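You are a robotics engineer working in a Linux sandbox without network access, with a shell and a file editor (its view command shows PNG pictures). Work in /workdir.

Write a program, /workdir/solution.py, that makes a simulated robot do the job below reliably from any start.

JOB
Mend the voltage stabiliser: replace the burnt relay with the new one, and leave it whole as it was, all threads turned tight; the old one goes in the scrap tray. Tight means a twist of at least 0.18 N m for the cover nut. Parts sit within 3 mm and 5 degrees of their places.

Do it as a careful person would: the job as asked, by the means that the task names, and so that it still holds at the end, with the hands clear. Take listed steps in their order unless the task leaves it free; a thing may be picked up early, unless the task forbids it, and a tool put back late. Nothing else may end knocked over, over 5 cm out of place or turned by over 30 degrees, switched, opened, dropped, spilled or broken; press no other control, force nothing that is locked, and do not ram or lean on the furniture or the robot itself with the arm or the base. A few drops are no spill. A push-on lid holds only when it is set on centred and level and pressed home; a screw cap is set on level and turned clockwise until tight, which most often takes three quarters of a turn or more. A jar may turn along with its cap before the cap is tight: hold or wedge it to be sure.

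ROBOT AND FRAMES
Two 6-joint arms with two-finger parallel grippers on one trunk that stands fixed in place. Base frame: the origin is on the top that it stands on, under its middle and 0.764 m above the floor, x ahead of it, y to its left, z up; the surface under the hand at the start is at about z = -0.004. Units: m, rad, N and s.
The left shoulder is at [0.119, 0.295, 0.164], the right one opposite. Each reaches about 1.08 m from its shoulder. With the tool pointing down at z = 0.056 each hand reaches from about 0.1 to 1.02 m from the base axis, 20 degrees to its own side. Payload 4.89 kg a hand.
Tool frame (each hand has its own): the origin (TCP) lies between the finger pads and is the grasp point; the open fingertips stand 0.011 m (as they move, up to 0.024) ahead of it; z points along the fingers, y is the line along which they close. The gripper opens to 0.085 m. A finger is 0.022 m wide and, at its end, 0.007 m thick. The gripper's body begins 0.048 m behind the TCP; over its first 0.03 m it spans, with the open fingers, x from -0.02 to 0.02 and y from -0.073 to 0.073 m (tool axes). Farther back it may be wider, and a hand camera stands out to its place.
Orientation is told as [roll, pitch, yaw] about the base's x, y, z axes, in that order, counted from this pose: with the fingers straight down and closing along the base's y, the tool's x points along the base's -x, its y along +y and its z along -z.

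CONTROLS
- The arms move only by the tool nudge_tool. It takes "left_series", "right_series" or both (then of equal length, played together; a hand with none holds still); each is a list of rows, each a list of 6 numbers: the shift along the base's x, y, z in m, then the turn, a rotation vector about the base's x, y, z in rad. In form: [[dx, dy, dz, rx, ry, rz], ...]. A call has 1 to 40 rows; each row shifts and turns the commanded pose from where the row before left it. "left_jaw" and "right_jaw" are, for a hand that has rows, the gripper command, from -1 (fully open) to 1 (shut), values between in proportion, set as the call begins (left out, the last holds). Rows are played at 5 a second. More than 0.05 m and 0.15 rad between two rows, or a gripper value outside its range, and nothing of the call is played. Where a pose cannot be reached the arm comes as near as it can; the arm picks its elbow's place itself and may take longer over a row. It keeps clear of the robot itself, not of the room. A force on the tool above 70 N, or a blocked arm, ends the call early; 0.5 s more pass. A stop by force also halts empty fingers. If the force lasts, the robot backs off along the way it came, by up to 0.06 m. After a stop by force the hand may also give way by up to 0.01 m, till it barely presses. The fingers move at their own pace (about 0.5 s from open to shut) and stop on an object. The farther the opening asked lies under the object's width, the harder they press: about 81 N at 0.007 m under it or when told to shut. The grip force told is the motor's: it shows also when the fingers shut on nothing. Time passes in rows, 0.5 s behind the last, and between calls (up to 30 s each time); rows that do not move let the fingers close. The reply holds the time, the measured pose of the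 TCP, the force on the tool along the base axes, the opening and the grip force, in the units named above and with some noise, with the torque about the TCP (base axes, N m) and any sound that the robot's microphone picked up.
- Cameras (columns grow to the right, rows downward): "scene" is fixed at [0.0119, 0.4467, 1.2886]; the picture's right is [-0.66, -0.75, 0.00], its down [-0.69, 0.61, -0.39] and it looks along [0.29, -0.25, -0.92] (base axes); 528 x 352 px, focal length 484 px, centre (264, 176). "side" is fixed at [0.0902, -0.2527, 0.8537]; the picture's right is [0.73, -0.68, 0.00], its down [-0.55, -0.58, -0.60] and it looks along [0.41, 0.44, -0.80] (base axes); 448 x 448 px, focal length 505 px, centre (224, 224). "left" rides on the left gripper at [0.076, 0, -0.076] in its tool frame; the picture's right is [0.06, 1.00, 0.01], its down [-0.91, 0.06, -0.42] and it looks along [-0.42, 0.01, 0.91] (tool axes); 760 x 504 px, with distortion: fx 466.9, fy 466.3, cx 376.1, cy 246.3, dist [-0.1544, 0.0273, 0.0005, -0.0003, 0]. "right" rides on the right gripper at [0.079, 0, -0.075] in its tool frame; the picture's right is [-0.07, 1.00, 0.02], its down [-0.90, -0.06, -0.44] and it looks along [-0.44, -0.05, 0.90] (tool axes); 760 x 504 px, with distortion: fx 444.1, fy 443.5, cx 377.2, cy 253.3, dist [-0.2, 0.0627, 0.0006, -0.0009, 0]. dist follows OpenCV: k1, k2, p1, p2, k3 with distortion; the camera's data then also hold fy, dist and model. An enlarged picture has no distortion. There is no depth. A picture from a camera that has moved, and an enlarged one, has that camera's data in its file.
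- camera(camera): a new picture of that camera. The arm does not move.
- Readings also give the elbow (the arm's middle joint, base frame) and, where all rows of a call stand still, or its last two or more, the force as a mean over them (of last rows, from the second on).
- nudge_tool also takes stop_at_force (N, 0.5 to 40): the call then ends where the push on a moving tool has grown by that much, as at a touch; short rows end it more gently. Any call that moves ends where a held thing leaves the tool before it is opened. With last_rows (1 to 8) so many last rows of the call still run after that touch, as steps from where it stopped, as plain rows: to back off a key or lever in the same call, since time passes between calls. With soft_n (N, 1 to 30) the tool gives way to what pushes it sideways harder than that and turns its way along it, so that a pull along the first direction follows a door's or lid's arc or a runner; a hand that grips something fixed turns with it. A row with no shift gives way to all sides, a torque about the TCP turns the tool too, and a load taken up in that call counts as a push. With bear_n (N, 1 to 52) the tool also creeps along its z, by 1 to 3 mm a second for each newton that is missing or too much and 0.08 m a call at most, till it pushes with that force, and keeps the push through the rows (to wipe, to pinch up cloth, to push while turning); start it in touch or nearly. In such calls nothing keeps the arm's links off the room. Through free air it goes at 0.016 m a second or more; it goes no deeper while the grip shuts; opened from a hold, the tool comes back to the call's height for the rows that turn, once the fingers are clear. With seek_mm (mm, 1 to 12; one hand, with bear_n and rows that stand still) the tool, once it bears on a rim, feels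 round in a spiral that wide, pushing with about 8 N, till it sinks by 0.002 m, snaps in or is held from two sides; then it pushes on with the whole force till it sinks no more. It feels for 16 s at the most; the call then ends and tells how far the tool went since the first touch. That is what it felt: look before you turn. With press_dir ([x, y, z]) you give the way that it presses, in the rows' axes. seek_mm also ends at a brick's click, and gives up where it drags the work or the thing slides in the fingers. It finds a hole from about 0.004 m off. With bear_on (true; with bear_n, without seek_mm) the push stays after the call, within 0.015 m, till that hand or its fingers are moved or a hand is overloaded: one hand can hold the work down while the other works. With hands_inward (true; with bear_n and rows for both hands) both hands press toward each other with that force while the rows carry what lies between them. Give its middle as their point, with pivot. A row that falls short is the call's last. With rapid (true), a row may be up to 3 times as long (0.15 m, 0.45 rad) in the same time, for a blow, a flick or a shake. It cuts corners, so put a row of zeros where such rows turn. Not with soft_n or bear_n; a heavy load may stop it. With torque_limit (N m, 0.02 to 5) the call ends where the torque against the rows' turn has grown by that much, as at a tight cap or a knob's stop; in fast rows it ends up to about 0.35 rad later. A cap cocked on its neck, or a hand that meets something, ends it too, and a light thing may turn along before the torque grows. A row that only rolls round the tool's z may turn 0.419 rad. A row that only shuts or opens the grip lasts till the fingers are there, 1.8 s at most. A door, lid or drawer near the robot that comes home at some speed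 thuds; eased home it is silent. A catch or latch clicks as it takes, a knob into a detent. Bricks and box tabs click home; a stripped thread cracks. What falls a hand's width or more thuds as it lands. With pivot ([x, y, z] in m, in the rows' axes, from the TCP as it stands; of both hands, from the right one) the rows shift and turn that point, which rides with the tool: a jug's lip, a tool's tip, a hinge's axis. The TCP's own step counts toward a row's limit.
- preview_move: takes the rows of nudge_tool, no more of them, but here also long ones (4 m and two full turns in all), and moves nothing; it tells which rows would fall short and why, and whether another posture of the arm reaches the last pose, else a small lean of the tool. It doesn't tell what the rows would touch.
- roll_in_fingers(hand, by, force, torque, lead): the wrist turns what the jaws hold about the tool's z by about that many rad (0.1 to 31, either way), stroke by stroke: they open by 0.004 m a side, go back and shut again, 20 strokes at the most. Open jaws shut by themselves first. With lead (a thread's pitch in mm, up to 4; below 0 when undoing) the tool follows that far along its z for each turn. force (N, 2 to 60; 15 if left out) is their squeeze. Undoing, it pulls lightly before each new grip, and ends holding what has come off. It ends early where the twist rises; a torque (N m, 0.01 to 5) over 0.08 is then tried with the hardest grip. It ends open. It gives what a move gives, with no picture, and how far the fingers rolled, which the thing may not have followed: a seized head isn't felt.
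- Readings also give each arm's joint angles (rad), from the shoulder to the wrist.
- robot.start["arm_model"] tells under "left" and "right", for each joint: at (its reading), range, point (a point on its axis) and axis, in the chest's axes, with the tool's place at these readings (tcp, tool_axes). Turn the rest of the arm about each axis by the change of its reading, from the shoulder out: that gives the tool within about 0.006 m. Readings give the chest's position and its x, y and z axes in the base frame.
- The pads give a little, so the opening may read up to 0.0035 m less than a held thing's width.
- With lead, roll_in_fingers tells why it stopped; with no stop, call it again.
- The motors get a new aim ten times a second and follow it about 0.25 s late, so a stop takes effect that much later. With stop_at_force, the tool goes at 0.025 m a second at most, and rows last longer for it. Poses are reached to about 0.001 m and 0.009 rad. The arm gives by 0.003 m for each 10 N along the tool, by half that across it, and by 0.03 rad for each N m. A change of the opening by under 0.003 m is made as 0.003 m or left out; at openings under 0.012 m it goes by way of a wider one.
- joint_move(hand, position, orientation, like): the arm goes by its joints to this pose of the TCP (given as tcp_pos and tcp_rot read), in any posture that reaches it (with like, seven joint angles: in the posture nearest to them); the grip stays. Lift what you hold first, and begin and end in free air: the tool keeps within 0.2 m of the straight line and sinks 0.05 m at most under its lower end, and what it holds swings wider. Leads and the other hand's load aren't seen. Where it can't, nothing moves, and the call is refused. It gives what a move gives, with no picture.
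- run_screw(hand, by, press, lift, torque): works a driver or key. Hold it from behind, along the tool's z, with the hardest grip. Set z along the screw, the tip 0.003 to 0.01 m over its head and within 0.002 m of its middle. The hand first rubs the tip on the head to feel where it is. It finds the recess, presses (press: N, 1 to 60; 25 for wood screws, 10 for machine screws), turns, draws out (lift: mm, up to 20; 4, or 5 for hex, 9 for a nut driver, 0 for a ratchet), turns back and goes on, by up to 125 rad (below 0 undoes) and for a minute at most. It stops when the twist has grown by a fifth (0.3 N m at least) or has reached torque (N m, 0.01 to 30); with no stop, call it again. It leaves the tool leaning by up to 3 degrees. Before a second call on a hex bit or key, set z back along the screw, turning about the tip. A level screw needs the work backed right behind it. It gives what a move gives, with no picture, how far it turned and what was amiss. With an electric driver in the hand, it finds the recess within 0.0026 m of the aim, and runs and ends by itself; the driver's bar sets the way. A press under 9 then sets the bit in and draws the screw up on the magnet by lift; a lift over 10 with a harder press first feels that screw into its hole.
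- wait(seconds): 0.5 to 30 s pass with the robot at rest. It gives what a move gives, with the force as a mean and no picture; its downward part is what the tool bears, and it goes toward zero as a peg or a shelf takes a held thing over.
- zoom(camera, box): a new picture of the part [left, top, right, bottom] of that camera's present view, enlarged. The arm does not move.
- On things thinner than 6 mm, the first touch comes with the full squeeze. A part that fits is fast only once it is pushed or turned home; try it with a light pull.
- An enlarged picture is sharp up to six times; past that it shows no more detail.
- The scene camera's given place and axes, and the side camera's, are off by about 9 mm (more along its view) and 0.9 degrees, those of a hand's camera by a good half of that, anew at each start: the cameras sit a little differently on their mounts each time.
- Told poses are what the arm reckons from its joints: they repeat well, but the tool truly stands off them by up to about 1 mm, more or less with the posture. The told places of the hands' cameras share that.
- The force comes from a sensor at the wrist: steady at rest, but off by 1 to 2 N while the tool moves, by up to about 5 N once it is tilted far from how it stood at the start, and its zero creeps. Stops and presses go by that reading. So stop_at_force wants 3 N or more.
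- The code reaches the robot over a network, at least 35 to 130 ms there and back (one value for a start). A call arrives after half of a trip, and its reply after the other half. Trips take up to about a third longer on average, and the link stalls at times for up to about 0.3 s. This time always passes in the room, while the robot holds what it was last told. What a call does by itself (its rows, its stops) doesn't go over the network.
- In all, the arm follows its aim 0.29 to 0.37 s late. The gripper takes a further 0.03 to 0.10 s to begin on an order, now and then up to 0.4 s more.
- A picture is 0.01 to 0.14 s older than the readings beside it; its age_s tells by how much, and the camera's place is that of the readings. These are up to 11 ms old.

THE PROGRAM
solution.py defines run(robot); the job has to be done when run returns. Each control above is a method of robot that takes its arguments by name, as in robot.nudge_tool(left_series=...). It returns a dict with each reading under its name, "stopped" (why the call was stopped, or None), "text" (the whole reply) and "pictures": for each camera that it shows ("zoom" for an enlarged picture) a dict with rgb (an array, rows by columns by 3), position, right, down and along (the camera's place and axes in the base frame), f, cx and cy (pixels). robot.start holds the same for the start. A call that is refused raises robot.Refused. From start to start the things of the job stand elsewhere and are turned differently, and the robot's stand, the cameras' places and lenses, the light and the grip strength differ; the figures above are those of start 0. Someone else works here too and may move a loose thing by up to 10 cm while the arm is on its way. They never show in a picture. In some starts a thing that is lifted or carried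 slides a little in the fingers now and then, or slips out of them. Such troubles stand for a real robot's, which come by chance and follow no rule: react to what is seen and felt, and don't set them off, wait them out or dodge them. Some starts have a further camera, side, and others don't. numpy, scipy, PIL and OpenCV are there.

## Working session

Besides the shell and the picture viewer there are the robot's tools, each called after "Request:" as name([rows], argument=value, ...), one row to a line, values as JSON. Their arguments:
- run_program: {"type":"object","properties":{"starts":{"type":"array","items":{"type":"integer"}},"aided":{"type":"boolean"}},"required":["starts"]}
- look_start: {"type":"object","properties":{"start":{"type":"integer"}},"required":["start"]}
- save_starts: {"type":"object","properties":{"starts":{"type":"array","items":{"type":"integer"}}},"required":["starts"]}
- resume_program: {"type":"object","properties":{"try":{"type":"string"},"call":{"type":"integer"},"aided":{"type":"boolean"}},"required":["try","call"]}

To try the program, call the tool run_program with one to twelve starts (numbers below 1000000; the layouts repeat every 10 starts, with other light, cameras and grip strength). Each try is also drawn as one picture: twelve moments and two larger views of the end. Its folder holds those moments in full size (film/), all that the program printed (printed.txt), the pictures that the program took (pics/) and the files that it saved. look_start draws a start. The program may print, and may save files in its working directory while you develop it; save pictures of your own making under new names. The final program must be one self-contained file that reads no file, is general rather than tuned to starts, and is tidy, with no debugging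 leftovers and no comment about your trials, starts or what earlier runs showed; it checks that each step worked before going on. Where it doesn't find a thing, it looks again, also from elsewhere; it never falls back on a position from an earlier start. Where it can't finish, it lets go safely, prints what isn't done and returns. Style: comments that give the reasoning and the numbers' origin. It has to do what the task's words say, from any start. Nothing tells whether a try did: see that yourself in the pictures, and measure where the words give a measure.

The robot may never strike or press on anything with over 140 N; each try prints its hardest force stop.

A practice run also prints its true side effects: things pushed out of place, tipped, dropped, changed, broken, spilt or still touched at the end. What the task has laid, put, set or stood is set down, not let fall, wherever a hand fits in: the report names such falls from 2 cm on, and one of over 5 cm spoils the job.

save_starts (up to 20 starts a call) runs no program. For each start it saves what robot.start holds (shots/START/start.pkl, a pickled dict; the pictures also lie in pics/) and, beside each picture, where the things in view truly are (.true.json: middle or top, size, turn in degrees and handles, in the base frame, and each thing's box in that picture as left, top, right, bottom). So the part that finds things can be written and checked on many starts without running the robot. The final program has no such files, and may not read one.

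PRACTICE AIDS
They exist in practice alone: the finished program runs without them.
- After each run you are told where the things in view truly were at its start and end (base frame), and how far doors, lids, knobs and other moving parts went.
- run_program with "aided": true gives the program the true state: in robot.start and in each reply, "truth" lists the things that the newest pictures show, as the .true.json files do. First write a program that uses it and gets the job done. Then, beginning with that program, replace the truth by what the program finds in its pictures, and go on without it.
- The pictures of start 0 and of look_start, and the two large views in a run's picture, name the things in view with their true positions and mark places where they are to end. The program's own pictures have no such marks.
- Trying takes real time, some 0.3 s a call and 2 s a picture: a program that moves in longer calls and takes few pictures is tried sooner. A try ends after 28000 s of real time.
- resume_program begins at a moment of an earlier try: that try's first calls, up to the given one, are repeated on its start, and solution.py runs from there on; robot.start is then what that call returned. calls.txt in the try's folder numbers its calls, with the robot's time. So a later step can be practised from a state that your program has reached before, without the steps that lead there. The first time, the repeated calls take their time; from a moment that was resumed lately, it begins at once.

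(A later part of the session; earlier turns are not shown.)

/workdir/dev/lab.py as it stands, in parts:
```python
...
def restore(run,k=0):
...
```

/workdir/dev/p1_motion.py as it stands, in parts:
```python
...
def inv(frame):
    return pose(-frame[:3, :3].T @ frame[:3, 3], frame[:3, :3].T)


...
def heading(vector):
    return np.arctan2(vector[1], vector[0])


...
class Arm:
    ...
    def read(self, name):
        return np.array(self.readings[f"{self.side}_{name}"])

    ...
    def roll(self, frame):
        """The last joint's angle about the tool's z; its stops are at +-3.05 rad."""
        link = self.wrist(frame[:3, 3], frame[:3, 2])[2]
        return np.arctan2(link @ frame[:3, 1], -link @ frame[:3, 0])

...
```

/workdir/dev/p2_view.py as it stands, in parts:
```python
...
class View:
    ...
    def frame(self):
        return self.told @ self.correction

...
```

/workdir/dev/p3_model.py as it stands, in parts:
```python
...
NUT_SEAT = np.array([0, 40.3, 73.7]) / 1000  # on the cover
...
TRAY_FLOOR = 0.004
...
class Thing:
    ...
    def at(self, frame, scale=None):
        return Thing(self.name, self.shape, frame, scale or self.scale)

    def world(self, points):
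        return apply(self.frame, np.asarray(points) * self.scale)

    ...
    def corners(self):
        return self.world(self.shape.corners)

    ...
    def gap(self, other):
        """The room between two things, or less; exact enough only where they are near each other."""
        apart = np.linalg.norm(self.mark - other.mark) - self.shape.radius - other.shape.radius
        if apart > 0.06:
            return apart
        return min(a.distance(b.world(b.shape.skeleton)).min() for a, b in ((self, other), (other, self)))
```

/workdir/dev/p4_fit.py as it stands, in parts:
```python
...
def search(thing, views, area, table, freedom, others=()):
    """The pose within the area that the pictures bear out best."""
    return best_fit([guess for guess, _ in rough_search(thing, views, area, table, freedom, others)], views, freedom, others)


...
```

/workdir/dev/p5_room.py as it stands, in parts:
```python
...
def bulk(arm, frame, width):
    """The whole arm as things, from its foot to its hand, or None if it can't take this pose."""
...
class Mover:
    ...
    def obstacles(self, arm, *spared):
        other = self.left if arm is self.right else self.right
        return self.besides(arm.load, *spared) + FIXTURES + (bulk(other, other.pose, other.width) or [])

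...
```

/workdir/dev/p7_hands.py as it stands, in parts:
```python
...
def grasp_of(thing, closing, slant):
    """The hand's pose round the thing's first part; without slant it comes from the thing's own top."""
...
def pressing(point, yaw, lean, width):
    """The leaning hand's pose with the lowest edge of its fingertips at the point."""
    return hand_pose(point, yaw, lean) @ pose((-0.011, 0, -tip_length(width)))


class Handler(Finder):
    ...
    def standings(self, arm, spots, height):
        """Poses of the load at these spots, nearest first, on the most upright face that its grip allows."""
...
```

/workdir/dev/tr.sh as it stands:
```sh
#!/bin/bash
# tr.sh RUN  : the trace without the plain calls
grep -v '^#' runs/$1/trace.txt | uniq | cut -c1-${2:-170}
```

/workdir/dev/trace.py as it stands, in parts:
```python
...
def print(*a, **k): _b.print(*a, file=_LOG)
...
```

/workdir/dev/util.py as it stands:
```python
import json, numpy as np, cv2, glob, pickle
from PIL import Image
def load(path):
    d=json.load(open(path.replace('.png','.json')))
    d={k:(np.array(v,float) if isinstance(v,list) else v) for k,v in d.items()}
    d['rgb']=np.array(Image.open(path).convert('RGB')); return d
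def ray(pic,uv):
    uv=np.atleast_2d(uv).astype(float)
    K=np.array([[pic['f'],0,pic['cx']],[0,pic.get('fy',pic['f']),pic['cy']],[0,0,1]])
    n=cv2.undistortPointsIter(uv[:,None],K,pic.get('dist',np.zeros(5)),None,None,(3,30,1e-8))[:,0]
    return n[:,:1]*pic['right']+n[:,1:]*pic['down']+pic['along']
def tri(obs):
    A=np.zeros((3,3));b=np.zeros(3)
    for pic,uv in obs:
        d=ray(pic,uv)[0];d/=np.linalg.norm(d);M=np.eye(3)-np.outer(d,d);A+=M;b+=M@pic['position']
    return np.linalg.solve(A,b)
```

```bash
cd /workdir; dev/tr.sh 019_start0 130 | grep -v "calibration\|   box\|   tray" | sed -n '1,200p' | cut -c1-125
```

```text
== done: find the things 57.8
   refit new relay 0.63 145 @[314 -81   9] tilt 90 ERR [ 0.4  0.2 -0.3] yaw 0.5 truetilt 90
   glance new relay 0.80 56 @[314 -81   9] tilt 90 ERR [ 0.5  0.2 -0.3] yaw 0.6 truetilt 90
   refit new relay 0.56 68 @[ 300 -142   17] tilt 0 ERR [0.1 0.1 0.2] yaw 0.4 truetilt 0
== done: stand the new relay up 127.1
   refit cover 0.73 211 @[412 147  51] tilt 0 ERR [ 0.3 -0.5 -0.9] yaw -0.3 truetilt 0
   refit nut 0.77 79 @[450 132  84] tilt 0 ERR [-0.7 -0.7 -0.3] yaw 5.1 truetilt 0
   glance nut 0.87 33 @[450 133  84] tilt 0 ERR [-0.5 -0.3 -0.3] yaw 6.5 truetilt 0
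   refit nut 0.65 82 @[520  19   4] tilt 0 ERR [-0.5 -0.1 -0.3] yaw -58.7 truetilt 0
== done: take the nut off 298.9
   refit cover 0.75 239 @[413 145  51] tilt 0 ERR [ 0.  -0.6 -1. ] yaw 0.5 truetilt 0
   glance cover 0.75 52 @[413 146  51] tilt 0 ERR [-0.2 -0.3 -1. ] yaw 0.5 truetilt 0
   refit cover 0.72 222 @[227 138  45] tilt 0 ERR [-0.2 -0.2 -0.3] yaw 0.5 truetilt 0
== done: take the cover off 372.1
   refit chassis 0.76 440 @[412 146  41] tilt 0 ERR [-0.5 -0.8 -1. ] yaw -0.4 truetilt 0
Beginning afresh: it slipped out of the fingers.
      at scrap_old_relay:1446 > pull_old_relay:1432 > withdraw:886 > go:194 > play:182
   refit burnt relay 0.77 126 @[460 -39  17] tilt 0 ERR [ 0.1 -0.5  0.2] yaw -0.7 truetilt 0
   refit chassis 0.74 465 @[413 146  41] tilt 0 ERR [-0.4 -0.7 -0.7] yaw -0.4 truetilt 0
   refit burnt relay 0.51 53 @[364 345  20] tilt 0 ERR [-0.5  0.1 -0.6] yaw 0.9 truetilt 0
== done: put the burnt relay in the scrap tray 583.7
   refit chassis 0.74 474 @[413 146  41] tilt 0 ERR [-0.5 -0.6 -1. ] yaw -0.4 truetilt 0
   refit new relay 0.57 70 @[ 300 -142   17] tilt 0 ERR [0.1 0.2 0.2] yaw 0.2 truetilt 0
   glance new relay 0.55 27 @[ 300 -142   17] tilt 0 ERR [0.1 0.1 0.2] yaw 0.2 truetilt 0
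   grip new relay 0.64 24 moved -0.1 was @[383 111  85] tilt 0 ERR [-0.6  0.1 -0.3] yaw -0.2 truetilt 0
   refit chassis 0.73 421 @[413 146  41] tilt 0 ERR [-0.5 -0.7 -0.9] yaw -0.4 truetilt 0
   refit new relay 0.87 127 @[384 111  39] tilt 0 ERR [-0.4 -0.3 -0.7] yaw -0.5 truetilt 0
== done: plug the new relay in 667.8
   refit chassis 0.74 435 @[413 146  41] tilt 0 ERR [-0.5 -0.8 -0.9] yaw -0.4 truetilt 0
   refit cover 0.74 234 @[227 138  45] tilt 0 ERR [-0.2 -0.2 -0.3] yaw 0.5 truetilt 0
   glance cover 0.77 55 @[227 138  45] tilt 0 ERR [-0.4 -0.1 -0.3] yaw 0.5 truetilt 0
Beginning afresh: it slipped out of the fingers.
      at put_cover_on:1409 > fetch:1241 > take:1086 > withdraw:886 > go:194 > play:182
   refit cover 0.23 -35 @[228 133  81] tilt 0 ERR [-0.1 -4.9 36.4] yaw 0.2 truetilt 0
   searched cover 0.80 247 @[228 137  44] tilt 0 ERR [-0.1 -0.7 -0.6] yaw 0.3 truetilt 0
   refit cover 0.75 240 @[228 137  45] tilt 0 ERR [ 0.  -0.7 -0.3] yaw 0.3 truetilt 0
   glance cover 0.77 54 @[227 137  45] tilt 0 ERR [-0.7 -0.6 -0.3] yaw 0.4 truetilt 0
   grip cover 0.60 20 moved -0.6 was @[413 147 171] tilt 0 ERR [-0.1 -0.3 -0.3] yaw 0.4 truetilt 0
   refit cover 0.75 238 @[413 147  51] tilt 0 ERR [-0.  -0.2 -1. ] yaw 0.4 truetilt 0
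== done: put the cover on 814.5
   refit cover 0.75 234 @[413 147  51] tilt 0 ERR [-0.1 -0.  -1.1] yaw 0.4 truetilt 0
   refit nut 0.67 85 @[520  19   4] tilt 0 ERR [-0.5 -0.1 -0.3] yaw -50.6 truetilt 0
   glance nut 0.69 30 @[520  19   4] tilt 0 ERR [-0.7 -0.1 -0.3] yaw -45.8 truetilt 0
   grip nut 0.56 12 moved 0.1 was @[450 133 140] tilt 0 ERR [-0.2  0.6 -0.6] yaw -51.0 truetilt 0
Beginning afresh: it slipped out of the fingers.
      at put_nut_on:1394 > screw_nut_down:1355 > stroke:1325 > spin:1318 > play:182
   refit cover 0.73 213 @[413 146  51] tilt 0 ERR [ 0.2 -0.8 -1. ] yaw 0.2 truetilt 0
   refit nut 0.65 82 @[450 132  88] tilt 0 ERR [ 0.4 -0.3 -0.1] yaw -4.9 truetilt 0
   glance nut 0.74 34 @[450 132  88] tilt 0 ERR [ 0.2  0.2 -0.1] yaw -8.4 truetilt 0
   twists -0.0025 [ 0.    0.14  0.14  0.13  0.13  0.23  0.2   0.25  0.26  0.26 -0.    0.28]
   refit cover 0.74 215 @[413 146  51] tilt 0 ERR [ 0.2 -0.2 -1.3] yaw -0.1 truetilt 0
   refit nut 0.79 82 @[450 131  83] tilt 0 ERR [-0.5 -0.5 -0.7] yaw 87.6 truetilt 0
   glance nut 0.88 33 @[450 132  83] tilt 0 ERR [-0.6 -0.2 -0.7] yaw 86.5 truetilt 0
   twists 0.00875 [ 0.    0.19 -0.11  0.19  0.01  0.16  0.09  0.16]
   refit cover 0.73 212 @[414 146  51] tilt 0 ERR [ 0.5 -0.4 -1.2] yaw -0.2 truetilt 0
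   refit nut 0.64 80 @[451 131  84] tilt 0 ERR [-0.4 -0.7 -0.4] yaw -76.0 truetilt 0
   glance nut 0.71 32 @[451 132  84] tilt 0 ERR [-0.4 -0.4 -0.4] yaw -79.3 truetilt 0
   twists -0.0075 [ 0.    0.14  0.04  0.22  0.09  0.26 -0.08  0.16]
   refit cover 0.73 210 @[413 146  51] tilt 0 ERR [ 0.2 -0.5 -1. ] yaw 0.5 truetilt 0
   refit nut 0.76 78 @[450 131  84] tilt 0 ERR [-0.6 -0.1 -0.4] yaw -53.0 truetilt 0
   glance nut 0.87 32 @[450 131  84] tilt 0 ERR [-0.8  0.3 -0.4] yaw -56.2 truetilt 0
   twists -0.0125 [ 0.   -0.08  0.22 -0.06  0.13  0.04  0.11  0.14]
   refit cover 0.74 214 @[413 145  51] tilt 0 ERR [-0.5 -0.7 -1.3] yaw 0.3 truetilt 0
   refit nut 0.76 78 @[451 131  83] tilt 0 ERR [-0.4 -0.4 -0.7] yaw -47.6 truetilt 0
   glance nut 0.86 32 @[451 131  83] tilt 0 ERR [-0.4 -0.  -0.7] yaw -49.7 truetilt 0
   twists -0.01125 [ 0.   -0.01  0.28 -0.06  0.29 -0.01  0.27 -0.07]
   refit cover 0.73 209 @[413 145  51] tilt 0 ERR [ 0.3  0.  -1.2] yaw 0.1 truetilt 0
   refit nut 0.77 78 @[450 130  83] tilt 0 ERR [-0.6 -0.8 -0.5] yaw -51.6 truetilt 0
   glance nut 0.87 33 @[451 131  83] tilt 0 ERR [-0.3  0.1 -0.5] yaw -53.2 truetilt 0
   twists -0.01375 [ 0.    0.12  0.08  0.07  0.19 -0.01  0.36]
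   refit cover 0.73 210 @[414 145  51] tilt 0 ERR [-0.4 -0.2 -0.9] yaw -0.2 truetilt 0
   refit nut 0.76 76 @[451 130  84] tilt 0 ERR [-0.5 -0.2 -0.2] yaw -36.8 truetilt 0
== done: screw the nut tight 1873.5
The stabiliser is mended.
cpu 78.331655648
```

```bash
cd /workdir && awk '/grip nut/,/twists/' runs/019_start0/trace.txt | grep -v preview | cut -c1-250 | sed 's/nudge //; s/right_//g' | awk 'NR<=16 || (NR>=36 && NR<=62)'; echo; grep -B40 "twists -0.01125" runs/019_start0/trace.txt | cut -c1-150 | sed 's/nudge //; s/right_//g' | awk 'NR%9==5 || NR%9==6 || NR%9==4'
```

```text
   grip nut 0.56 12 moved 0.1 was @[450 133 140] tilt 0 ERR [-0.2  0.6 -0.6] yaw -51.0 truetilt 0
#441 t860 l [0.449, 0.5796, 0.3602] [0.003, 0.004, -0.002] F [-0.1, -0.4, 0.1] T [0.07, -0.04, 0.0] w 0.0443 0.2  
#442 t862 l [0.4491, 0.5796, 0.3602] [0.003, 0.004, -0.002] F [0.1, -0.4, 0.1] T [0.06, -0.02, 0.01] w 0.0 43.0 {'left_jaw': 1.0} 
#443 t866 l [0.4134, 0.2272, 0.1307] [0.005, -0.698, -1.536] F [0.2, 0.4, 0.2] T [0.0, 0.0, 0.0] w 0.0 42.9  
#444 t868 l [0.4134, 0.2272, 0.1307] [0.005, -0.698, -1.536] F [0.4, 0.4, 0.1] T [0.01, 0.02, -0.01] w 0.0 42.5  
#445 t869 l [0.4137, 0.2271, 0.1055] [0.005, -0.698, -1.536] F [0.4, 0.1, 0.0] T [0.01, 0.02, 0.01] w 0.0 42.1 {'stop_at_force': 6} 
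#446 t871 l [0.4137, 0.2272, 0.1011] [0.005, -0.698, -1.536] F [0.3, 0.3, 0.8] T [0.03, -0.04, 0.02] w 0.0 70.6 {'stop_at_force': 4} stopped in row 5 (left hand): TOUCH
#447 t873 l [0.414, 0.227, 0.1008] [0.007, -0.7, -1.536] F [-3.3, 2.8, 16.0] T [-0.05, 0.1, -0.05] w 0.0 70.0  
#448 t874 l [0.414, 0.227, 0.1008] [0.007, -0.7, -1.536] F [-3.2, 2.4, 16.0] T [-0.02, 0.09, -0.04] w 0.0 70.8  
#449 t876 l [0.4141, 0.2269, 0.1008] [0.009, -0.698, -1.538] F [-3.1, 5.1, 19.1] T [-0.01, 0.07, -0.03] w 0.0 70.5  
#450 t878 r [0.4487, 0.1317, 0.1189] [0.005, 0.003, 0.524] F [-0.2, -0.7, 0.2] T [0.05, -0.07, 0.03] w 0.0248 80.8 {'stop_at_force': 6} 
#451 t880 r [0.4491, 0.1315, 0.1086] [0.005, 0.002, 0.524] F [-0.1, -0.2, 0.9] T [0.01, -0.1, 0.03] w 0.0248 81.0 {'stop_at_force': 4} stopped in row 8 (right hand): TOUCH
#452 t884 r [0.4496, 0.1326, 0.1091] [0.0, 0.0, -2.676] F [-0.6, -0.4, -0.1] T [0.01, -0.11, 0.02] w 0.0385 0.0 {'jaw': 0.106} 
#453 t888 r [0.45, 0.1322, 0.1087] [-0.002, 0.0, -0.581] F [-0.3, -0.8, 3.0] T [-0.01, -0.03, 0.06] w 0.0248 20.5 {'torque_limit': 0.2, 'jaw': 0.456} 
#454 t892 r [0.4501, 0.1322, 0.1078] [0.004, -0.002, -2.679] F [-0.1, -0.3, -0.3] T [0.01, -0.06, 0.02] w 0.0382 0.1 {'jaw': 0.106} 
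#455 t894 r [0.4501, 0.1323, 0.1079] [0.0, 0.0, 2.878] F [0.0, 0.1, 0.5] T [-0.06, -0.02, 0.02] w 0.0248 21.9 {'torque_limit': 0.2, 'jaw': 0.456} stopped in row 8 (right hand): the torque grew by the amount asked; the commanded pose is no
   refit nut 0.65 82 @[450 132  88] tilt 0 ERR [ 0.4 -0.3 -0.1] yaw -4.9 truetilt 0
#481 t952 r [0.3974, 0.171, 0.2422] [-0.002, -0.098, -0.623] F [-0.4, -0.6, -0.5] T [0.05, -0.1, 0.01] w 0.0853 0.1  
#482 t954 r [0.3974, 0.171, 0.2422] [-0.002, -0.098, -0.623] F [-0.4, -0.9, -0.4] T [0.11, -0.09, 0.0] w 0.0382 0.1 {'jaw': 0.106} 
#483 t958 r [0.45, 0.1322, 0.1516] [-0.002, -0.002, 0.757] F [-0.9, -0.1, -0.3] T [-0.02, -0.14, 0.01] w 0.0382 0.1  
#485 t963 l [0.4167, 0.2249, 0.1317] [0.004, -0.695, -1.935] F [-0.2, 0.3, 0.1] T [-0.01, -0.05, 0.05] w 0.0 43.1  
#486 t964 l [0.4167, 0.225, 0.1317] [0.004, -0.695, -1.935] F [-0.2, 0.4, 0.2] T [-0.02, -0.05, 0.06] w 0.0 42.9  
#487 t966 l [0.4171, 0.2254, 0.1068] [-0.002, -0.703, -1.932] F [-0.2, 0.0, 0.2] T [0.02, -0.03, 0.04] w 0.0 43.4 {'stop_at_force': 6} 
#488 t968 l [0.417, 0.2256, 0.101] [0.0, -0.703, -1.932] F [-0.2, 0.5, 0.8] T [-0.02, -0.05, 0.09] w 0.0 71.4 {'stop_at_force': 4} stopped in row 5 (left hand): TOUCH
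#489 t970 l [0.417, 0.2256, 0.1007] [0.0, -0.706, -1.932] F [-2.4, 1.2, 16.8] T [-0.09, 0.05, 0.06] w 0.0 70.0  
#490 t971 l [0.4169, 0.2256, 0.1007] [0.002, -0.705, -1.934] F [-0.9, 3.1, 16.6] T [-0.04, 0.02, 0.05] w 0.0 70.3  
#491 t973 l [0.417, 0.2256, 0.1007] [0.002, -0.705, -1.934] F [-1.3, 3.0, 19.9] T [-0.06, 0.06, 0.04] w 0.0 70.7  
   glance nut 0.74 34 @[450 132  88] tilt 0 ERR [ 0.2  0.2 -0.1] yaw -8.4 truetilt 0
#493 t975 r [0.4498, 0.1323, 0.1067] [-0.002, -0.003, 0.756] F [-0.2, -0.2, 0.2] T [-0.01, -0.05, 0.0] w 0.0382 0.1 {'stop_at_force': 6} 
#494 t979 r [0.4497, 0.1324, 0.107] [0.0, -0.005, -2.679] F [-0.3, -0.3, -0.1] T [0.0, -0.07, -0.01] w 0.0382 0.1 {'jaw': 0.106} 
#495 t983 r [0.4498, 0.1323, 0.1064] [-0.002, 0.0, -0.746] F [-0.2, -0.2, 0.4] T [0.0, -0.08, 0.03] w 0.0245 7.4 {'torque_limit': 0.2, 'jaw': 0.456} 
#496 t987 r [0.4501, 0.1319, 0.1064] [-0.002, 0.0, -2.677] F [-0.5, -0.2, -0.4] T [0.01, -0.09, 0.0] w 0.0382 0.0 {'jaw': 0.106} 
#497 t991 r [0.4499, 0.1322, 0.1056] [-0.004, 0.0, -0.749] F [-2.9, 1.8, 2.7] T [-0.03, -0.1, 0.02] w 0.0248 21.3 {'torque_limit': 0.2, 'jaw': 0.456} 
#498 t995 r [0.4505, 0.1317, 0.1057] [0.002, -0.002, -2.681] F [-0.5, -0.3, -0.1] T [0.0, -0.1, 0.01] w 0.0382 0.2 {'jaw': 0.106} 
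#499 t999 r [0.4498, 0.1323, 0.1054] [-0.003, 0.002, -0.742] F [-2.3, 1.6, 2.5] T [0.0, 0.01, 0.02] w 0.0252 21.5 {'torque_limit': 0.2, 'jaw': 0.456} 
#500 t1003 r [0.4504, 0.1319, 0.1043] [0.002, 0.0, -2.674] F [-0.6, -0.7, -0.4] T [0.08, -0.11, 0.02] w 0.0382 0.1 {'jaw': 0.106} 
#501 t1007 r [0.4499, 0.1324, 0.104] [-0.002, 0.003, -0.742] F [-2.4, 2.0, 0.0] T [0.04, -0.1, 0.03] w 0.0245 6.7 {'torque_limit': 0.2, 'jaw': 0.456} 
#502 t1011 r [0.4506, 0.1317, 0.104] [-0.002, -0.002, -2.677] F [-0.8, 0.0, -0.1] T [-0.02, -0.13, 0.0] w 0.0382 0.2 {'jaw': 0.106} 
#503 t1015 r [0.4499, 0.1324, 0.1034] [-0.005, 0.001, -0.745] F [-2.5, 1.9, 0.5] T [0.02, -0.16, 0.04] w 0.0248 21.4 {'torque_limit': 0.2, 'jaw': 0.456} 
#504 t1019 r [0.4505, 0.1318, 0.1038] [0.0, 0.0, -2.675] F [-0.9, 0.2, 0.0] T [-0.07, -0.14, 0.01] w 0.0382 0.0 {'jaw': 0.106} 
#505 t1023 r [0.45, 0.1322, 0.1031] [-0.003, 0.001, -0.747] F [-2.8, 1.2, 2.5] T [0.06, -0.11, 0.02] w 0.0252 21.4 {'torque_limit': 0.2, 'jaw': 0.456} 
#506 t1027 r [0.4504, 0.1313, 0.1029] [0.0, 0.0, -2.676] F [-0.7, 0.0, -0.3] T [-0.04, -0.12, 0.0] w 0.0382 0.1 {'jaw': 0.106} 
#507 t1030 r [0.4501, 0.1318, 0.1028] [-0.003, 0.004, 2.513] F [-0.2, 0.8, 0.0] T [-0.11, -0.14, -0.14] w 0.0248 15.3 {'torque_limit': 0.2, 'jaw': 0.456} stopped in row 8 (right hand): the torque grew by the amount asked; the commanded po

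#994 t1674 r [0.4504, 0.1304, 0.102] [0.002, 0.0, 1.84] F [-2.1, -1.2, -5.1] T [0.12, -0.23, -0.08] w 0.0248 80.2  
#995 t1675 r [0.4503, 0.1306, 0.1023] [0.002, 0.0, 1.58] F [0.5, 0.6, -5.9] T [-0.02, 0.06, 0.79] w 0.0248 80.6 {'jaw': 1.0} 
#996 t1676 r [0.4502, 0.1306, 0.1023] [0.002, 0.0, 1.562] F [-3.5, 0.3, -3.9] T [-0.22, -0.33, 0.41] w 0.0248 80.8  
#1003 t1683 r [0.4502, 0.1305, 0.1024] [0.002, 0.0, 1.558] F [-0.3, 0.6, -6.3] T [0.21, 0.18, 0.16] w 0.0248 80.6  
#1004 t1685 r [0.45, 0.1301, 0.1029] [-0.002, -0.002, 1.259] F [-1.4, 0.1, -2.9] T [-0.04, -0.01, 0.3] w 0.0248 81.1 {'jaw': 1.0} 
#1005 t1686 r [0.45, 0.1301, 0.1029] [-0.002, -0.003, 1.251] F [-2.8, -0.2, -1.5] T [-0.09, 0.13, 0.15] w 0.0248 80.4  
#1012 t1693 r [0.45, 0.1301, 0.103] [-0.002, -0.001, 1.246] F [-3.4, -0.8, -1.4] T [-0.22, -0.36, -0.05] w 0.0248 80.9  
#1013 t1695 r [0.4502, 0.1305, 0.1031] [0.002, 0.0, 0.97] F [-3.1, 0.8, -2.5] T [-0.03, -0.1, 0.77] w 0.0248 80.8 {'jaw': 1.0} 
#1014 t1696 r [0.4502, 0.1305, 0.1032] [0.004, -0.002, 0.957] F [-2.9, 1.0, -3.5] T [0.03, -0.13, 0.23] w 0.0248 80.6  
#1021 t1703 r [0.4501, 0.1306, 0.1034] [0.002, 0.0, 0.953] F [-3.4, 2.5, -2.4] T [-0.17, -0.14, 0.07] w 0.0248 81.2  
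#1022 t1705 r [0.45, 0.1305, 0.1036] [0.004, 0.0, 0.66] F [-4.4, 2.4, -1.7] T [0.09, -0.05, 0.26] w 0.0245 81.0 {'jaw': 1.0} 
#1023 t1706 r [0.45, 0.1305, 0.1036] [0.003, 0.002, 0.651] F [-5.7, 3.8, -1.4] T [-0.11, -0.26, 0.16] w 0.0245 80.2  
#1030 t1713 r [0.4499, 0.1305, 0.1036] [0.002, 0.0, 0.646] F [-6.3, 2.9, -0.7] T [-0.31, -0.47, 0.0] w 0.0245 81.1  
   twists -0.01125 [ 0.   -0.01  0.28 -0.06  0.29 -0.01  0.27 -0.07]
```

```bash
cd /workdir && cat > dev/tz.py <<'E'
import re,sys
on=False
for l in open('runs/%s/trace.txt'%sys.argv[1]):
    on|='grip nut' in l
    m=re.search(r'nudge r (\[.*?\]) (\[.*?\]) F (\[.*?\]) T (\[.*?\]) w (\S+) (\S+)',l)
    if on and m and float(m[6])>30:
        if 'jaw' in l: print('\n yaw %.3f z %.4f Fz %.0f:'%(eval(m[2])[2],eval(m[1])[2],eval(m[3])[2]),end='')
        print(' %.2f'%eval(m[4])[2],end='')
        if 'heard' in l: print(l[l.index('heard'):].strip(),end='')
    if 'twists' in l: print('\n--')
E
python dev/tz.py 019_start0 | head -34; grep -E "^#(455|456|507|508) " runs/019_start0/trace.txt | cut -c100-520; grep -l roll_in runs/*/calls.txt | head; grep -h "roll_" runs/*/trace.txt | grep torque | cut -c1-420 | head -8
```

```text
 0.03 0.03
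 yaw 2.466 z 0.1028 Fz 0: 0.24 0.14 0.17 0.13 0.12 0.12 0.10 0.16 0.13
 yaw 2.164 z 0.1022 Fz -0: 0.26 0.10 0.15 0.13 0.17 0.16 0.12 0.14 0.15
 yaw 1.869 z 0.1023 Fz -4: 0.36 0.19 0.13 0.12 0.12 0.14 0.09 0.09 0.15
 yaw 1.567 z 0.1024 Fz -7: 0.38 0.26 0.20 0.06 0.06 0.01 0.24 0.15 0.05
 yaw 1.271 z 0.1027 Fz -2: 0.43 0.16 0.26 0.23 0.19 0.23 0.24 0.31 0.21
 yaw 0.977 z 0.1033 Fz -3: 0.59 0.25 0.11 0.33 0.07 0.31 0.14 0.30 0.10
 yaw 0.677 z 0.1036 Fz -0: 0.71 0.40 0.28 0.25 0.21 0.15 0.22 0.24 0.26
 yaw 0.377 z 0.1037 Fz 0: 0.74 0.40 0.29 0.11 0.33 0.34 0.12 0.23 0.28
 yaw 0.077 z 0.1036 Fz 1: 0.71 0.25 0.35 0.16 0.35 0.16 0.28 0.21 0.34
 yaw -0.234 z 0.1031 Fz 3: 0.42 0.21 0.09 -0.10 0.03 -0.12 -0.10 0.04 -0.09
 yaw -0.515 z 0.1028 Fz 3: 0.87 0.43 0.28 0.24 0.23 0.24 0.27 0.27 0.23
--

 yaw 2.484 z 0.1025 Fz -0: 0.75 0.30 0.24 0.19 0.17 0.18 0.15 0.16 0.18
 yaw 2.150 z 0.1021 Fz -2: 0.06 -0.04 -0.09 -0.12 -0.08 -0.09 -0.13 -0.11 -0.11
 yaw 1.878 z 0.1025 Fz -2: 0.69 0.28 0.31 0.16 0.12 0.22 0.24 0.09 0.18
 yaw 1.564 z 0.1026 Fz -1: 0.38 0.28 0.05 -0.02 -0.04 0.07 -0.09 -0.07 -0.07
 yaw 1.276 z 0.1027 Fz -1: 0.62 0.34 0.10 0.12 0.13 0.15 0.20 0.04 0.23
 yaw 0.967 z 0.1030 Fz -2: 0.50 0.21 0.17 0.14 0.00 0.07 0.13 0.04 0.01
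 yaw 0.672 z 0.1033 Fz -1: 0.60 0.17 0.30 0.21 0.16 0.04 0.11 0.19 0.15
--

 yaw 2.475 z 0.1026 Fz -0: 0.57 0.28 0.14 0.13 0.12 0.10 0.08 0.10 0.08
 yaw 2.167 z 0.1022 Fz -0: 0.53 0.23 0.13 0.02 0.00 -0.02 -0.06 -0.03 -0.05
 yaw 1.880 z 0.1019 Fz -0: 0.74 0.24 0.19 0.27 0.23 0.14 0.16 0.21 0.22
 yaw 1.567 z 0.1023 Fz -4: 0.47 0.25 0.20 0.06 0.12 0.08 0.05 -0.04 -0.04
 yaw 1.280 z 0.1027 Fz -4: 0.80 0.42 0.21 0.13 0.38 0.22 0.17 0.15 0.36
 yaw 0.960 z 0.1032 Fz -1: 0.40 -0.03 -0.07 -0.17 0.09 -0.22 0.03 -0.19 -0.12
 yaw 0.686 z 0.1036 Fz -0: 0.84 0.25 0.16 0.16 0.12 0.11 0.22 0.08 0.13
--

 yaw 2.463 z 0.1026 Fz 0: 0.29 0.12 -0.05 -0.20 -0.13 -0.21 -0.09 -0.09 -0.06
 yaw 2.173 z 0.1029 Fz -3: 0.30 0.27 0.21 0.21 0.19 0.18 0.23 0.19 0.19
2] w 0.0248 21.9 {'torque_limit': 0.2, 'right_jaw': 0.456} stopped in row 8 (right hand): the torque grew by the amount asked; the commanded pose is now the measured one
0.0] w 0.0382 0.1 {'right_jaw': 0.106} 
14, -0.14] w 0.0248 15.3 {'torque_limit': 0.2, 'right_jaw': 0.456} stopped in row 8 (right hand): the torque grew by the amount asked; the commanded pose is now the measured one
4, 0.0] w 0.0382 0.1 {'right_jaw': 0.106} 
runs/003_start0/calls.txt
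runs/004_start0/calls.txt
runs/005_start0/calls.txt
runs/006_start0/calls.txt
runs/006_start1/calls.txt
runs/006_start5/calls.txt
runs/006_start8/calls.txt
runs/008_start3/calls.txt
runs/008_start4/calls.txt
runs/008_start5/calls.txt
#102 t387 roll_ r [0.389, 0.2085, 0.1037] [0.002, -0.007, -1.752] F [0.5, -0.6, 0.0] T [0.09, 0.09, 0.01] w 0.0355 0.2 {'by': 31, 'force': 20, 'lead': 1.0, 'torque': 0.25} fingers rolled: 17.628 | strokes: 7
#104 t447 roll_ r [0.3893, 0.2081, 0.1009] [-0.014, 0.012, -1.751] F [0.6, -0.8, 0.2] T [0.1, 0.1, 0.01] w 0.0355 0.0 {'by': 31, 'force': 20, 'lead': 1.0, 'torque': 0.25} fingers rolled: 15.708 | strokes: 6
#106 t493 roll_ r [0.3896, 0.2077, 0.0994] [0.012, -0.007, 0.984] F [0.4, -0.6, 0.0] T [0.08, 0.07, 0.0] w 0.0355 0.1 {'by': 31, 'force': 20, 'lead': 1.0, 'torque': 0.25} fingers rolled: 7.54 | strokes: 5 | stopped: the twist at the wrist rose to the torque asked for
```

```bash
cd /workdir && grep -E "^#(457) " runs/019_start0/trace.txt | cut -c100-420; for s in 1 2 5 6 7; do echo "--- $s"; dev/tr.sh 019_start$s 118 | grep -v "calibration\|   box\|   tray" | awk '/^   (refit|glance|grip)/{k=$0; sub(/.* 0\./,"",k); match($0,/ 0\.[0-9][0-9] /); v=substr($0,RSTART+1,4); if (v+0>0.55 && !(/new relay/ && '$s'==6)) next} {print}' | awk '!seen[$0]++' | head -24; done
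```

```text
, 0.04] w 0.0245 8.5 {'torque_limit': 0.2, 'right_jaw': 0.456} 
--- 1
== done: find the things 56.3
== done: stand the new relay up 167.6
== done: take the nut off 344.0
== done: take the cover off 401.0
Beginning afresh: it slipped out of the fingers.
      at scrap_old_relay:1446 > pull_old_relay:1432 > withdraw:886 > go:194 > play:182
   refit burnt relay 0.03 -75 @[529 -23  12] tilt 0 ERR [ -5.4 -90.    8.2] yaw -26.3 truetilt 90
   searched burnt relay 0.68 141 @[535  67   4] tilt 90 ERR [ 1.   0.1 -0.1] yaw 1.2 truetilt 90
Beginning afresh: the left hand has no room to get there.
      at scrap_old_relay:1450 > set_down:1118 > approach:876
Not done: put the burnt relay in the scrap tray; plug the new relay in; put the cover on; screw the nut tight.
cpu 86.201637672
--- 2
== done: find the things 57.4
== done: stand the new relay up 167.9
== done: take the nut off 361.6
== done: take the cover off 425.0
   refit burnt relay 0.39 23 @[374 335  21] tilt 0 ERR [ 0.1 -0.5 -0.6] yaw 0.2 truetilt 0
   searched burnt relay 0.00 0 @[320 373   8] tilt 82 ERR [-54.3  37.3 -14.3] yaw -62.4 truetilt 0
   searched burnt relay 0.32 3 @[331 374  25] tilt 37 ERR [-42.7  37.8   2.8] yaw -69.6 truetilt 0
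   refit burnt relay 0.21 -10 @[327 371  20] tilt 55 ERR [-47.   35.2  -2.5] yaw -67.2 truetilt 0
   searched burnt relay 0.49 71 @[375 320  17] tilt 30 ERR [  0.9 -16.   -5. ] yaw 9.1 truetilt 0
   refit burnt relay 0.15 -48 @[371 320  21] tilt 35 ERR [ -3.4 -16.2  -0.9] yaw -0.3 truetilt 0
   searched burnt relay 0.28 -10 @[ 454 -105   14] tilt 7 ERR [  79.8 -441.3   -8. ] yaw -71.0 truetilt 0
   refit burnt relay 0.21 -13 @[379 319   0] tilt 0 ERR [  4.7 -16.7 -22.3] yaw -1.9 truetilt 0
Beginning afresh: the burnt relay wasn't found.
      at scrap_old_relay:1438 > look_over:1195 > locate:989
   refit burnt relay 0.40 26 @[374 335  21] tilt 0 ERR [ 0.2 -0.7 -0.7] yaw 0.1 truetilt 0
   searched burnt relay 0.05 -4 @[319 380   4] tilt 79 ERR [-54.7  44.5 -18. ] yaw 36.7 truetilt 0
   searched burnt relay 0.28 -3 @[410 382  32] tilt 30 ERR [35.7 45.7  9.7] yaw -69.5 truetilt 0
   searched burnt relay 0.51 84 @[375 322  18] tilt 36 ERR [  0.9 -13.9  -4.1] yaw 5.4 truetilt 0
   refit burnt relay 0.22 -12 @[377 318   2] tilt 0 ERR [  3.1 -17.7 -19.8] yaw -0.8 truetilt 0
   searched burnt relay 0.27 -12 @[ 454 -105   16] tilt 6 ERR [  80.  -441.5   -6.5] yaw -70.7 truetilt 0
   refit burnt relay 0.19 -36 @[375 321  16] tilt 30 ERR [  1.4 -15.   -6.1] yaw -1.6 truetilt 0
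   refit burnt relay 0.40 25 @[374 335  22] tilt 0 ERR [ 0.2 -0.5 -0.4] yaw 0.1 truetilt 0
   searched burnt relay 0.26 -7 @[395 203  18] tilt 0 ERR [  21.  -132.7   -3.8] yaw -89.3 truetilt 0
   searched burnt relay 0.30 0 @[330 374  23] tilt 38 ERR [-43.8  38.2   1.5] yaw -69.5 truetilt 0
--- 5
== done: find the things 53.7
== done: stand the new relay up 122.3
Beginning afresh: the left hand has no room to get there.
      at take_nut_off:1372 > reach_for_nut:1296 > hold_cover:1288 > approach:876
Not done: take the nut off; take the cover off; put the burnt relay in the scrap tray; plug the new relay in; put the 
cpu 38.970798959
--- 6
== done: find the things 73.1
   refit new relay 0.79 182 @[ 187 -133    8] tilt 90 ERR [-0.3 -0.2  0.5] yaw 0.4 truetilt 90
   glance new relay 0.62 48 @[ 187 -133    8] tilt 90 ERR [-0.3 -0.   0.5] yaw 0.3 truetilt 90
   refit new relay 0.76 172 @[ 206 -140    8] tilt 90 ERR [0.1 0.6 0.5] yaw -0.1 truetilt 90
   glance new relay 0.72 54 @[ 206 -140    8] tilt 90 ERR [0.3 0.8 0.5] yaw 0.1 truetilt 90
   refit new relay 0.77 175 @[ 206 -141    8] tilt 90 ERR [0.6 0.2 0.5] yaw -0.1 truetilt 90
   glance new relay 0.72 54 @[ 206 -141    8] tilt 90 ERR [0.8 0.2 0.5] yaw 0.1 truetilt 90
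   refit new relay 0.77 176 @[ 205 -141    8] tilt 90 ERR [0.4 0.2 0.5] yaw -0.2 truetilt 90
   glance new relay 0.72 54 @[ 206 -141    8] tilt 90 ERR [0.7 0.1 0.5] yaw -0.0 truetilt 90
   refit new relay 0.68 151 @[ 218 -156    8] tilt 90 ERR [0.4 0.1 0.5] yaw 0.1 truetilt 90
   glance new relay 0.69 51 @[ 218 -156    8] tilt 90 ERR [0.3 0.4 0.5] yaw 0.2 truetilt 90
   refit new relay 0.65 142 @[ 217 -154    8] tilt 90 ERR [ 0.3 -0.3  0.5] yaw -0.1 truetilt 90
   glance new relay 0.70 51 @[ 217 -154    8] tilt 90 ERR [0.  0.1 0.5] yaw 0.2 truetilt 90
   refit new relay 0.63 131 @[ 218 -154    8] tilt 90 ERR [0.  0.7 0.5] yaw 0.1 truetilt 90
   glance new relay 0.69 50 @[ 218 -154    8] tilt 90 ERR [-0.1  0.9  0.5] yaw 0.3 truetilt 90
   refit new relay 0.68 153 @[ 218 -155    8] tilt 90 ERR [-0.3 -0.5  0.5] yaw 0.3 truetilt 90
   glance new relay 0.66 43 @[ 217 -154    8] tilt 90 ERR [-0.5 -0.   0.5] yaw 0.4 truetilt 90
Beginning afresh: the camera couldn't get a view.
      at stand_new_relay_up:1278 > look_over:1195 > locate:977 > look_round:951 > look_at:946
Beginning afresh: the right arm has no way out.
      at park:880
Not done: stand the new relay up; take the nut off; take the cover off; put the burnt relay in the scrap tray; plug th
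cpu 53.751753395
--- 7
== done: find the things 55.6
   refit new relay 0.53 66 @[281 -61  21] tilt 0 ERR [-0.2  0.5  0.2] yaw 0.5 truetilt 0
== done: stand the new relay up 165.0
== done: take the nut off 333.7
== done: take the cover off 391.8
Beginning afresh: it slipped out of the fingers.
      at scrap_old_relay:1446 > pull_old_relay:1424 > press:218 > go:194 > play:182
Beginning afresh: the left hand has no room to get there.
      at scrap_old_relay:1446 > pull_old_relay:1425 > grip:1070 > approach:876
      at free_hands:1214 > withdraw:886 > go:194 > play:182
Not done: put the burnt relay in the scrap tray; plug the new relay in; put the cover on; screw the nut tight.
cpu 59.84807278
```

```bash
cd /workdir && c() { sed 's/nudge //; s/right_//g; s/left_//g' | cut -c1-${1:-240}; }; grep -A3 "^#457 " runs/019_start0/trace.txt | c 300; for s in 1 7; do echo "--- $s"; grep -B6 -m1 "slipped out" runs/019_start$s/trace.txt | c 300; done; echo; grep -B7 -m1 "no room" runs/019_start7/trace.txt | c 150;  echo; grep -B7 -m1 "no room" runs/019_start1/trace.txt | c 150; echo; grep -B3 -m1 "no room" runs/019_start5/trace.txt | c 150; echo;  grep -v preview runs/019_start6/trace.txt | grep -B4 -m1 "get a view" | c 280; grep -h "fall short" runs/019_start*/trace.txt | sed 's/.*(row [0-9]*: //; s/;.*//' | cut -c1-30| sort | uniq -c | sort -rn | head -5
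```

```text
#457 t901 r [0.4501, 0.1323, 0.1071] [-0.005, 0.0, -0.558] F [0.1, -0.4, 0.1] T [-0.02, -0.05, 0.04] w 0.0245 8.5 {'torque_limit': 0.2, 'jaw': 0.456} 
#458 t905 r [0.45, 0.1325, 0.1068] [-0.002, -0.002, -2.669] F [-0.4, -0.2, 0.2] T [0.0, -0.1, 0.01] w 0.0382 0.0 {'jaw': 0.106} 
#459 t909 r [0.4501, 0.1323, 0.1064] [-0.002, 0.0, -0.571] F [-0.2, -0.4, -0.1] T [0.03, -0.08, 0.01] w 0.0245 7.6 {'torque_limit': 0.2, 'jaw': 0.456} 
#460 t913 r [0.4501, 0.1325, 0.1061] [0.003, -0.002, -2.672] F [-0.2, -0.2, -0.2] T [-0.03, -0.05, 0.02] w 0.0382 0.0 {'jaw': 0.106} 
--- 1
#233 t448 l [0.4514, 0.5806, 0.3672] [0.005, -0.007, -0.007] F [-0.4, -0.7, -0.6] T [0.09, -0.06, 0.0] w 0.0504 0.1 {'jaw': -0.188} 
#234 t453 l [0.3903, 0.0731, 0.188] [0.0, -0.381, -1.457] F [1.4, -0.4, -0.6] T [0.02, 0.19, -0.09] w 0.0504 0.1  
#235 t459 l [0.391, 0.0736, 0.0538] [0.0, -0.381, -1.457] F [1.3, -0.1, -0.6] T [-0.02, 0.15, -0.08] w 0.0504 0.2 {'stop_at_force': 6} 
#236 t461 l [0.391, 0.0737, 0.0542] [0.0, -0.381, -1.457] F [0.4, 0.3, 0.6] T [0.06, 0.26, -0.17] w 0.0325 41.8 {'jaw': 1.0} 
#237 t467 l [0.3907, 0.0733, 0.0819] [0.002, -0.381, -1.457] F [0.5, -0.1, -0.9] T [-0.01, 0.06, -0.07] w 0.0325 42.2  heard: pop
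#238 t468 r [0.3969, 0.0207, 0.0487] [-0.002, -0.524, 1.686] F [0.4, 0.1, 1.8] T [-0.16, 0.03, 0.01] w 0.0504 0.1  stopped in row 4 (right hand): the held thing left the tool; the commanded pose is now the measured one
Beginning afresh: it slipped out of the fingers.
--- 7
#228 t430 r [0.4086, 0.0048, 0.1024] [0.004, -0.522, 1.494] F [0.9, 0.3, 1.0] T [-0.11, 0.16, 0.05] w 0.0505 0.0  
#229 t433 r [0.4091, 0.0053, 0.0477] [0.004, -0.522, 1.494] F [0.2, -0.3, 2.0] T [-0.1, 0.06, 0.02] w 0.0505 0.2 {'stop_at_force': 6} 
#230 t435 r [0.4084, 0.0047, 0.0424] [0.002, -0.522, 1.494] F [0.6, -0.5, 2.7] T [-0.02, 0.08, 0.04] w 0.0505 0.1 {'stop_at_force': 4} stopped in row 5 (right hand): TOUCH
#231 t437 r [0.4102, 0.0052, 0.0426] [0.0, -0.522, 1.496] F [0.1, -6.4, 22.8] T [-0.08, 0.28, 0.0] w 0.0485 4.9  
#232 t439 r [0.4103, 0.0053, 0.0425] [0.002, -0.524, 1.497] F [-1.8, -6.6, 28.7] T [-0.11, 0.25, -0.01] w 0.0488 6.3  
#233 t441 r [0.4105, 0.0055, 0.0428] [0.002, -0.52, 1.496] F [-0.3, -1.7, 3.0] T [0.0, 0.04, 0.0] w 0.0473 0.0  stopped in row 3 (right hand): the held thing left the tool; the commanded pose is now the measured one
Beginning afresh: it slipped out of the fingers.

#260 t487 r [0.4085, 0.004, 0.103] [0.002, -0.525, 1.49] F [0.3, 0.4, 1.5] T [-0.15, 0.08, 0.02] w 0.0505 0.1  
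#261 t489 r [0.4085, 0.0041, 0.1031] [0.002, -0.524, 1.49] F [0.1, -0.2, 1.6] T [-0.09, 0.06, 0.01] w 0.0505 0.1  
#262 t492 r [0.4082, 0.0039, 0.0475] [0.002, -0.525, 1.491] F [0.7, -0.1, 1.8] T [-0.13, 0.13, 0.05] w 0.0505 0.0 {'stop_at_force': 6} 
#263 t493 r [0.4083, 0.0041, 0.0424] [-0.002, -0.517, 1.492] F [0.4, -0.9, 1.8] T [0.05, 0.04, 0.0] w 0.0505 0.1 {'stop_at_force': 4} stopped in row 6
#264 t496 r [0.409, 0.0047, 0.0426] [-0.001, -0.525, 1.498] F [-1.4, -3.1, 23.0] T [-0.05, 0.37, 0.2] w 0.0493 4.9  
#265 t498 r [0.4092, 0.0048, 0.0425] [-0.002, -0.524, 1.497] F [-2.4, -7.5, 30.3] T [-0.12, 0.57, 0.22] w 0.0495 6.6  
#266 t499 r [0.4092, 0.0048, 0.0425] [0.0, -0.525, 1.498] F [-2.7, -6.3, 31.9] T [-0.1, 0.31, -0.12] w 0.0495 7.0  
Beginning afresh: the left hand has no room to get there.

#284 preview every row is in reach
#285 t556 r [0.3594, -0.2005, 0.3595] [-0.002, 0.0, 1.571] F [0.7, 1.2, -0.3] T [-0.16, 0.08, 0.0] w 0.0851 0.0  
#286 preview every row is in reach
#287 t562 l [0.5328, 0.0609, 0.0633] [-0.005, -0.002, -1.972] F [-0.7, -0.4, -1.0] T [0.04, -0.11, 0.0] w 0.0504 0.1  
#288 t564 l [0.5323, 0.061, 0.0191] [0.0, 0.003, -1.972] F [-0.5, -0.7, -0.5] T [0.08, -0.09, 0.01] w 0.0504 0.0 {'stop_at_force': 6} 
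#289 t567 l [0.5323, 0.0609, 0.0193] [0.0, 0.003, -1.972] F [-0.8, -0.7, -0.5] T [0.11, -0.12, 0.01] w 0.0325 41.4 {'jaw': 1.0} 
#290 t568 l [0.5326, 0.0606, 0.0484] [0.0, 0.003, -1.972] F [0.2, -0.9, -1.4] T [0.12, 0.0, -0.02] w 0.0325 41.0  
Beginning afresh: the left hand has no room to get there.

#88 t140 r [0.291, 0.1608, 0.2274] [0.002, -0.098, -0.474] F [0.2, -0.6, -0.9] T [0.09, 0.03, 0.01] w 0.0853 0.1  
#89 t141 r [0.291, 0.1608, 0.2274] [0.002, -0.098, -0.474] F [0.0, -0.5, -1.1] T [0.07, -0.03, 0.01] w 0.0377 0.2 {'jaw': 0.106} 
#90 t145 r [0.3448, 0.1726, 0.1417] [-0.002, 0.002, 0.914] F [-1.2, 0.2, -0.3] T [-0.03, -0.17, 0.0] w 0.0377 0.0  
Beginning afresh: the left hand has no room to get there.

#242 t430 r [0.2349, -0.2049, 0.0292] [-0.002, 0.958, 2.007] F [0.4, 1.9, -0.4] T [-0.31, -0.06, -0.01] w 0.0321 33.7 {'stop_at_force': 4} stopped in row 6 (right hand): TOUCH
#243 t432 r [0.2349, -0.2049, 0.0292] [-0.002, 0.958, 2.009] F [-0.2, 2.6, -0.8] T [-0.29, -0.03, -0.01] w 0.0507 0.1 {'jaw': -0.179} 
#244 t434 r [0.2348, -0.2055, 0.059] [0.002, 0.964, 2.012] F [-0.8, 2.3, -1.8] T [-0.37, -0.14, 0.06] w 0.0507 0.0  
#245 t435 r [0.2346, -0.2051, 0.0892] [0.002, 0.964, 2.011] F [0.1, 2.2, -2.5] T [-0.44, -0.09, -0.04] w 0.0507 0.1  
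Beginning afresh: the camera couldn't get a view.
      2 the arm would meet the robot's
```

```bash
cd /workdir && cat >> dev/lab.py <<'E'
def why(j,arm,frame,width,*spared):
    P=bulk(arm,frame,width)
    if P is None: return 'no bulk (roll %.2f)'%arm.roll(frame)
    hand=P[-1:]+([arm.load.at(frame@arm.grip)] if arm.load else []); O=j.obstacles(arm,*spared)
    g=sorted((p.gap(o),p.name+str(i),o.name+(str(k-len(O)+8) if o.name=='arm' else '')) for i,p in enumerate(P+hand[1:]) if i>=2 for k,o in enumerate(O))
    own=[min(p.gap(l) for p in hand) for l in P[:5]]
    return ' '.join('%s-%s %.0f'%(a,b,1000*d) for d,a,b in g[:2])+' own %s low %.0f'%((np.array(own)*1000).round().astype(int),1000*(min(p.corners[:,2].min() for p in hand+P[2:])-j.table))
E
cat > tmp/t11.py <<'E'
exec(open('/workdir/dev/lab.py').read())
j=restore('runs/019_start5'); yaw=heading(j.cover.frame[:,0])
for lean in (0.3,0.45,0.56,0.7):
  for turn in (0.4,0,-0.4,-0.8,-1.2):
    print(lean,turn,why(j,j.left,pressing(j.cover.world((-0.068,-0.025,NUT_SEAT[2])),yaw+turn,lean,0),0,j.cover,j.chassis))
j=restore('runs/019_start7',1)
for s in (0.28,0.38,0.5): print(s,why(j,j.left,grasp_of(j.old,0,s),0.0505,j.old))
j=restore('runs/019_start1',1)
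for f in list(j.standings(j.left,[j.tray.mark],j.table+TRAY_FLOOR))[:6]: print(why(j,j.left,f@inv(j.left.grip),j.left.width))
E
python tmp/t11.py
```

```text
0.3 0.4 hand7-hand -12 arm6-hand 29 own [ 63  37  46 143  62] low 79
0.3 0 hand7-hand -9 arm6-hand 27 own [ 62  61  68 146  53] low 79
0.3 -0.4 hand7-hand -13 arm6-hand 16 own [ 94  75  73 147  54] low 79
0.3 -0.8 hand7-hand -20 arm6-arm6 3 own [131  67  83 146  55] low 79
0.3 -1.2 hand7-hand -26 hand7-arm6 -9 own [134  78  89 146  55] low 79
0.45 0.4 no bulk (roll 0.86)
0.45 0 hand7-hand -1 hand7-nut 40 own [ 55  29  48 146  54] low 79
0.45 -0.4 hand7-hand -0 hand7-nut 42 own [ 89  40  56 146  56] low 79
0.45 -0.8 hand7-hand -15 hand7-arm6 28 own [131  52  70 146  54] low 79
0.45 -1.2 hand7-hand -24 hand7-arm6 5 own [135  67  84 144  55] low 79
0.56 0.4 no bulk (roll 1.06)
0.56 0 no bulk (roll 1.64)
0.56 -0.4 hand7-hand 6 hand7-nut 42 own [ 89  18  45 145  50] low 79
0.56 -0.8 hand7-hand -9 hand7-nut 34 own [131  41  63 144  53] low 79
0.56 -1.2 hand7-hand -20 arm5-hand 20 own [138  69  81 143  59] low 79
0.7 0.4 no bulk (roll 1.73)
0.7 0 no bulk (roll 2.02)
0.7 -0.4 hand7-hand 16 hand7-scrap tray 44 own [ 80   0  28 141  55] low 79
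0.7 -0.8 hand7-hand -0 hand7-nut 32 own [131  32  56 142  56] low 79
0.7 -1.2 hand7-hand -12 arm5-arm6 10 own [142  72  79 140  59] low 79
0.28 hand7-hand -5 hand7-chassis 6 own [179 106 228 137  62] low 38
0.38 hand7-chassis 1 hand7-hand 6 own [166  93 222 134  63] low 37
0.5 hand7-chassis -4 hand7-hand 8 own [150  77 225 130  62] low 36
no bulk (roll 2.39)
no bulk (roll 2.92)
no bulk (roll 1.87)
no bulk (roll -2.84)
no bulk (roll 1.34)
no bulk (roll -2.31)
```

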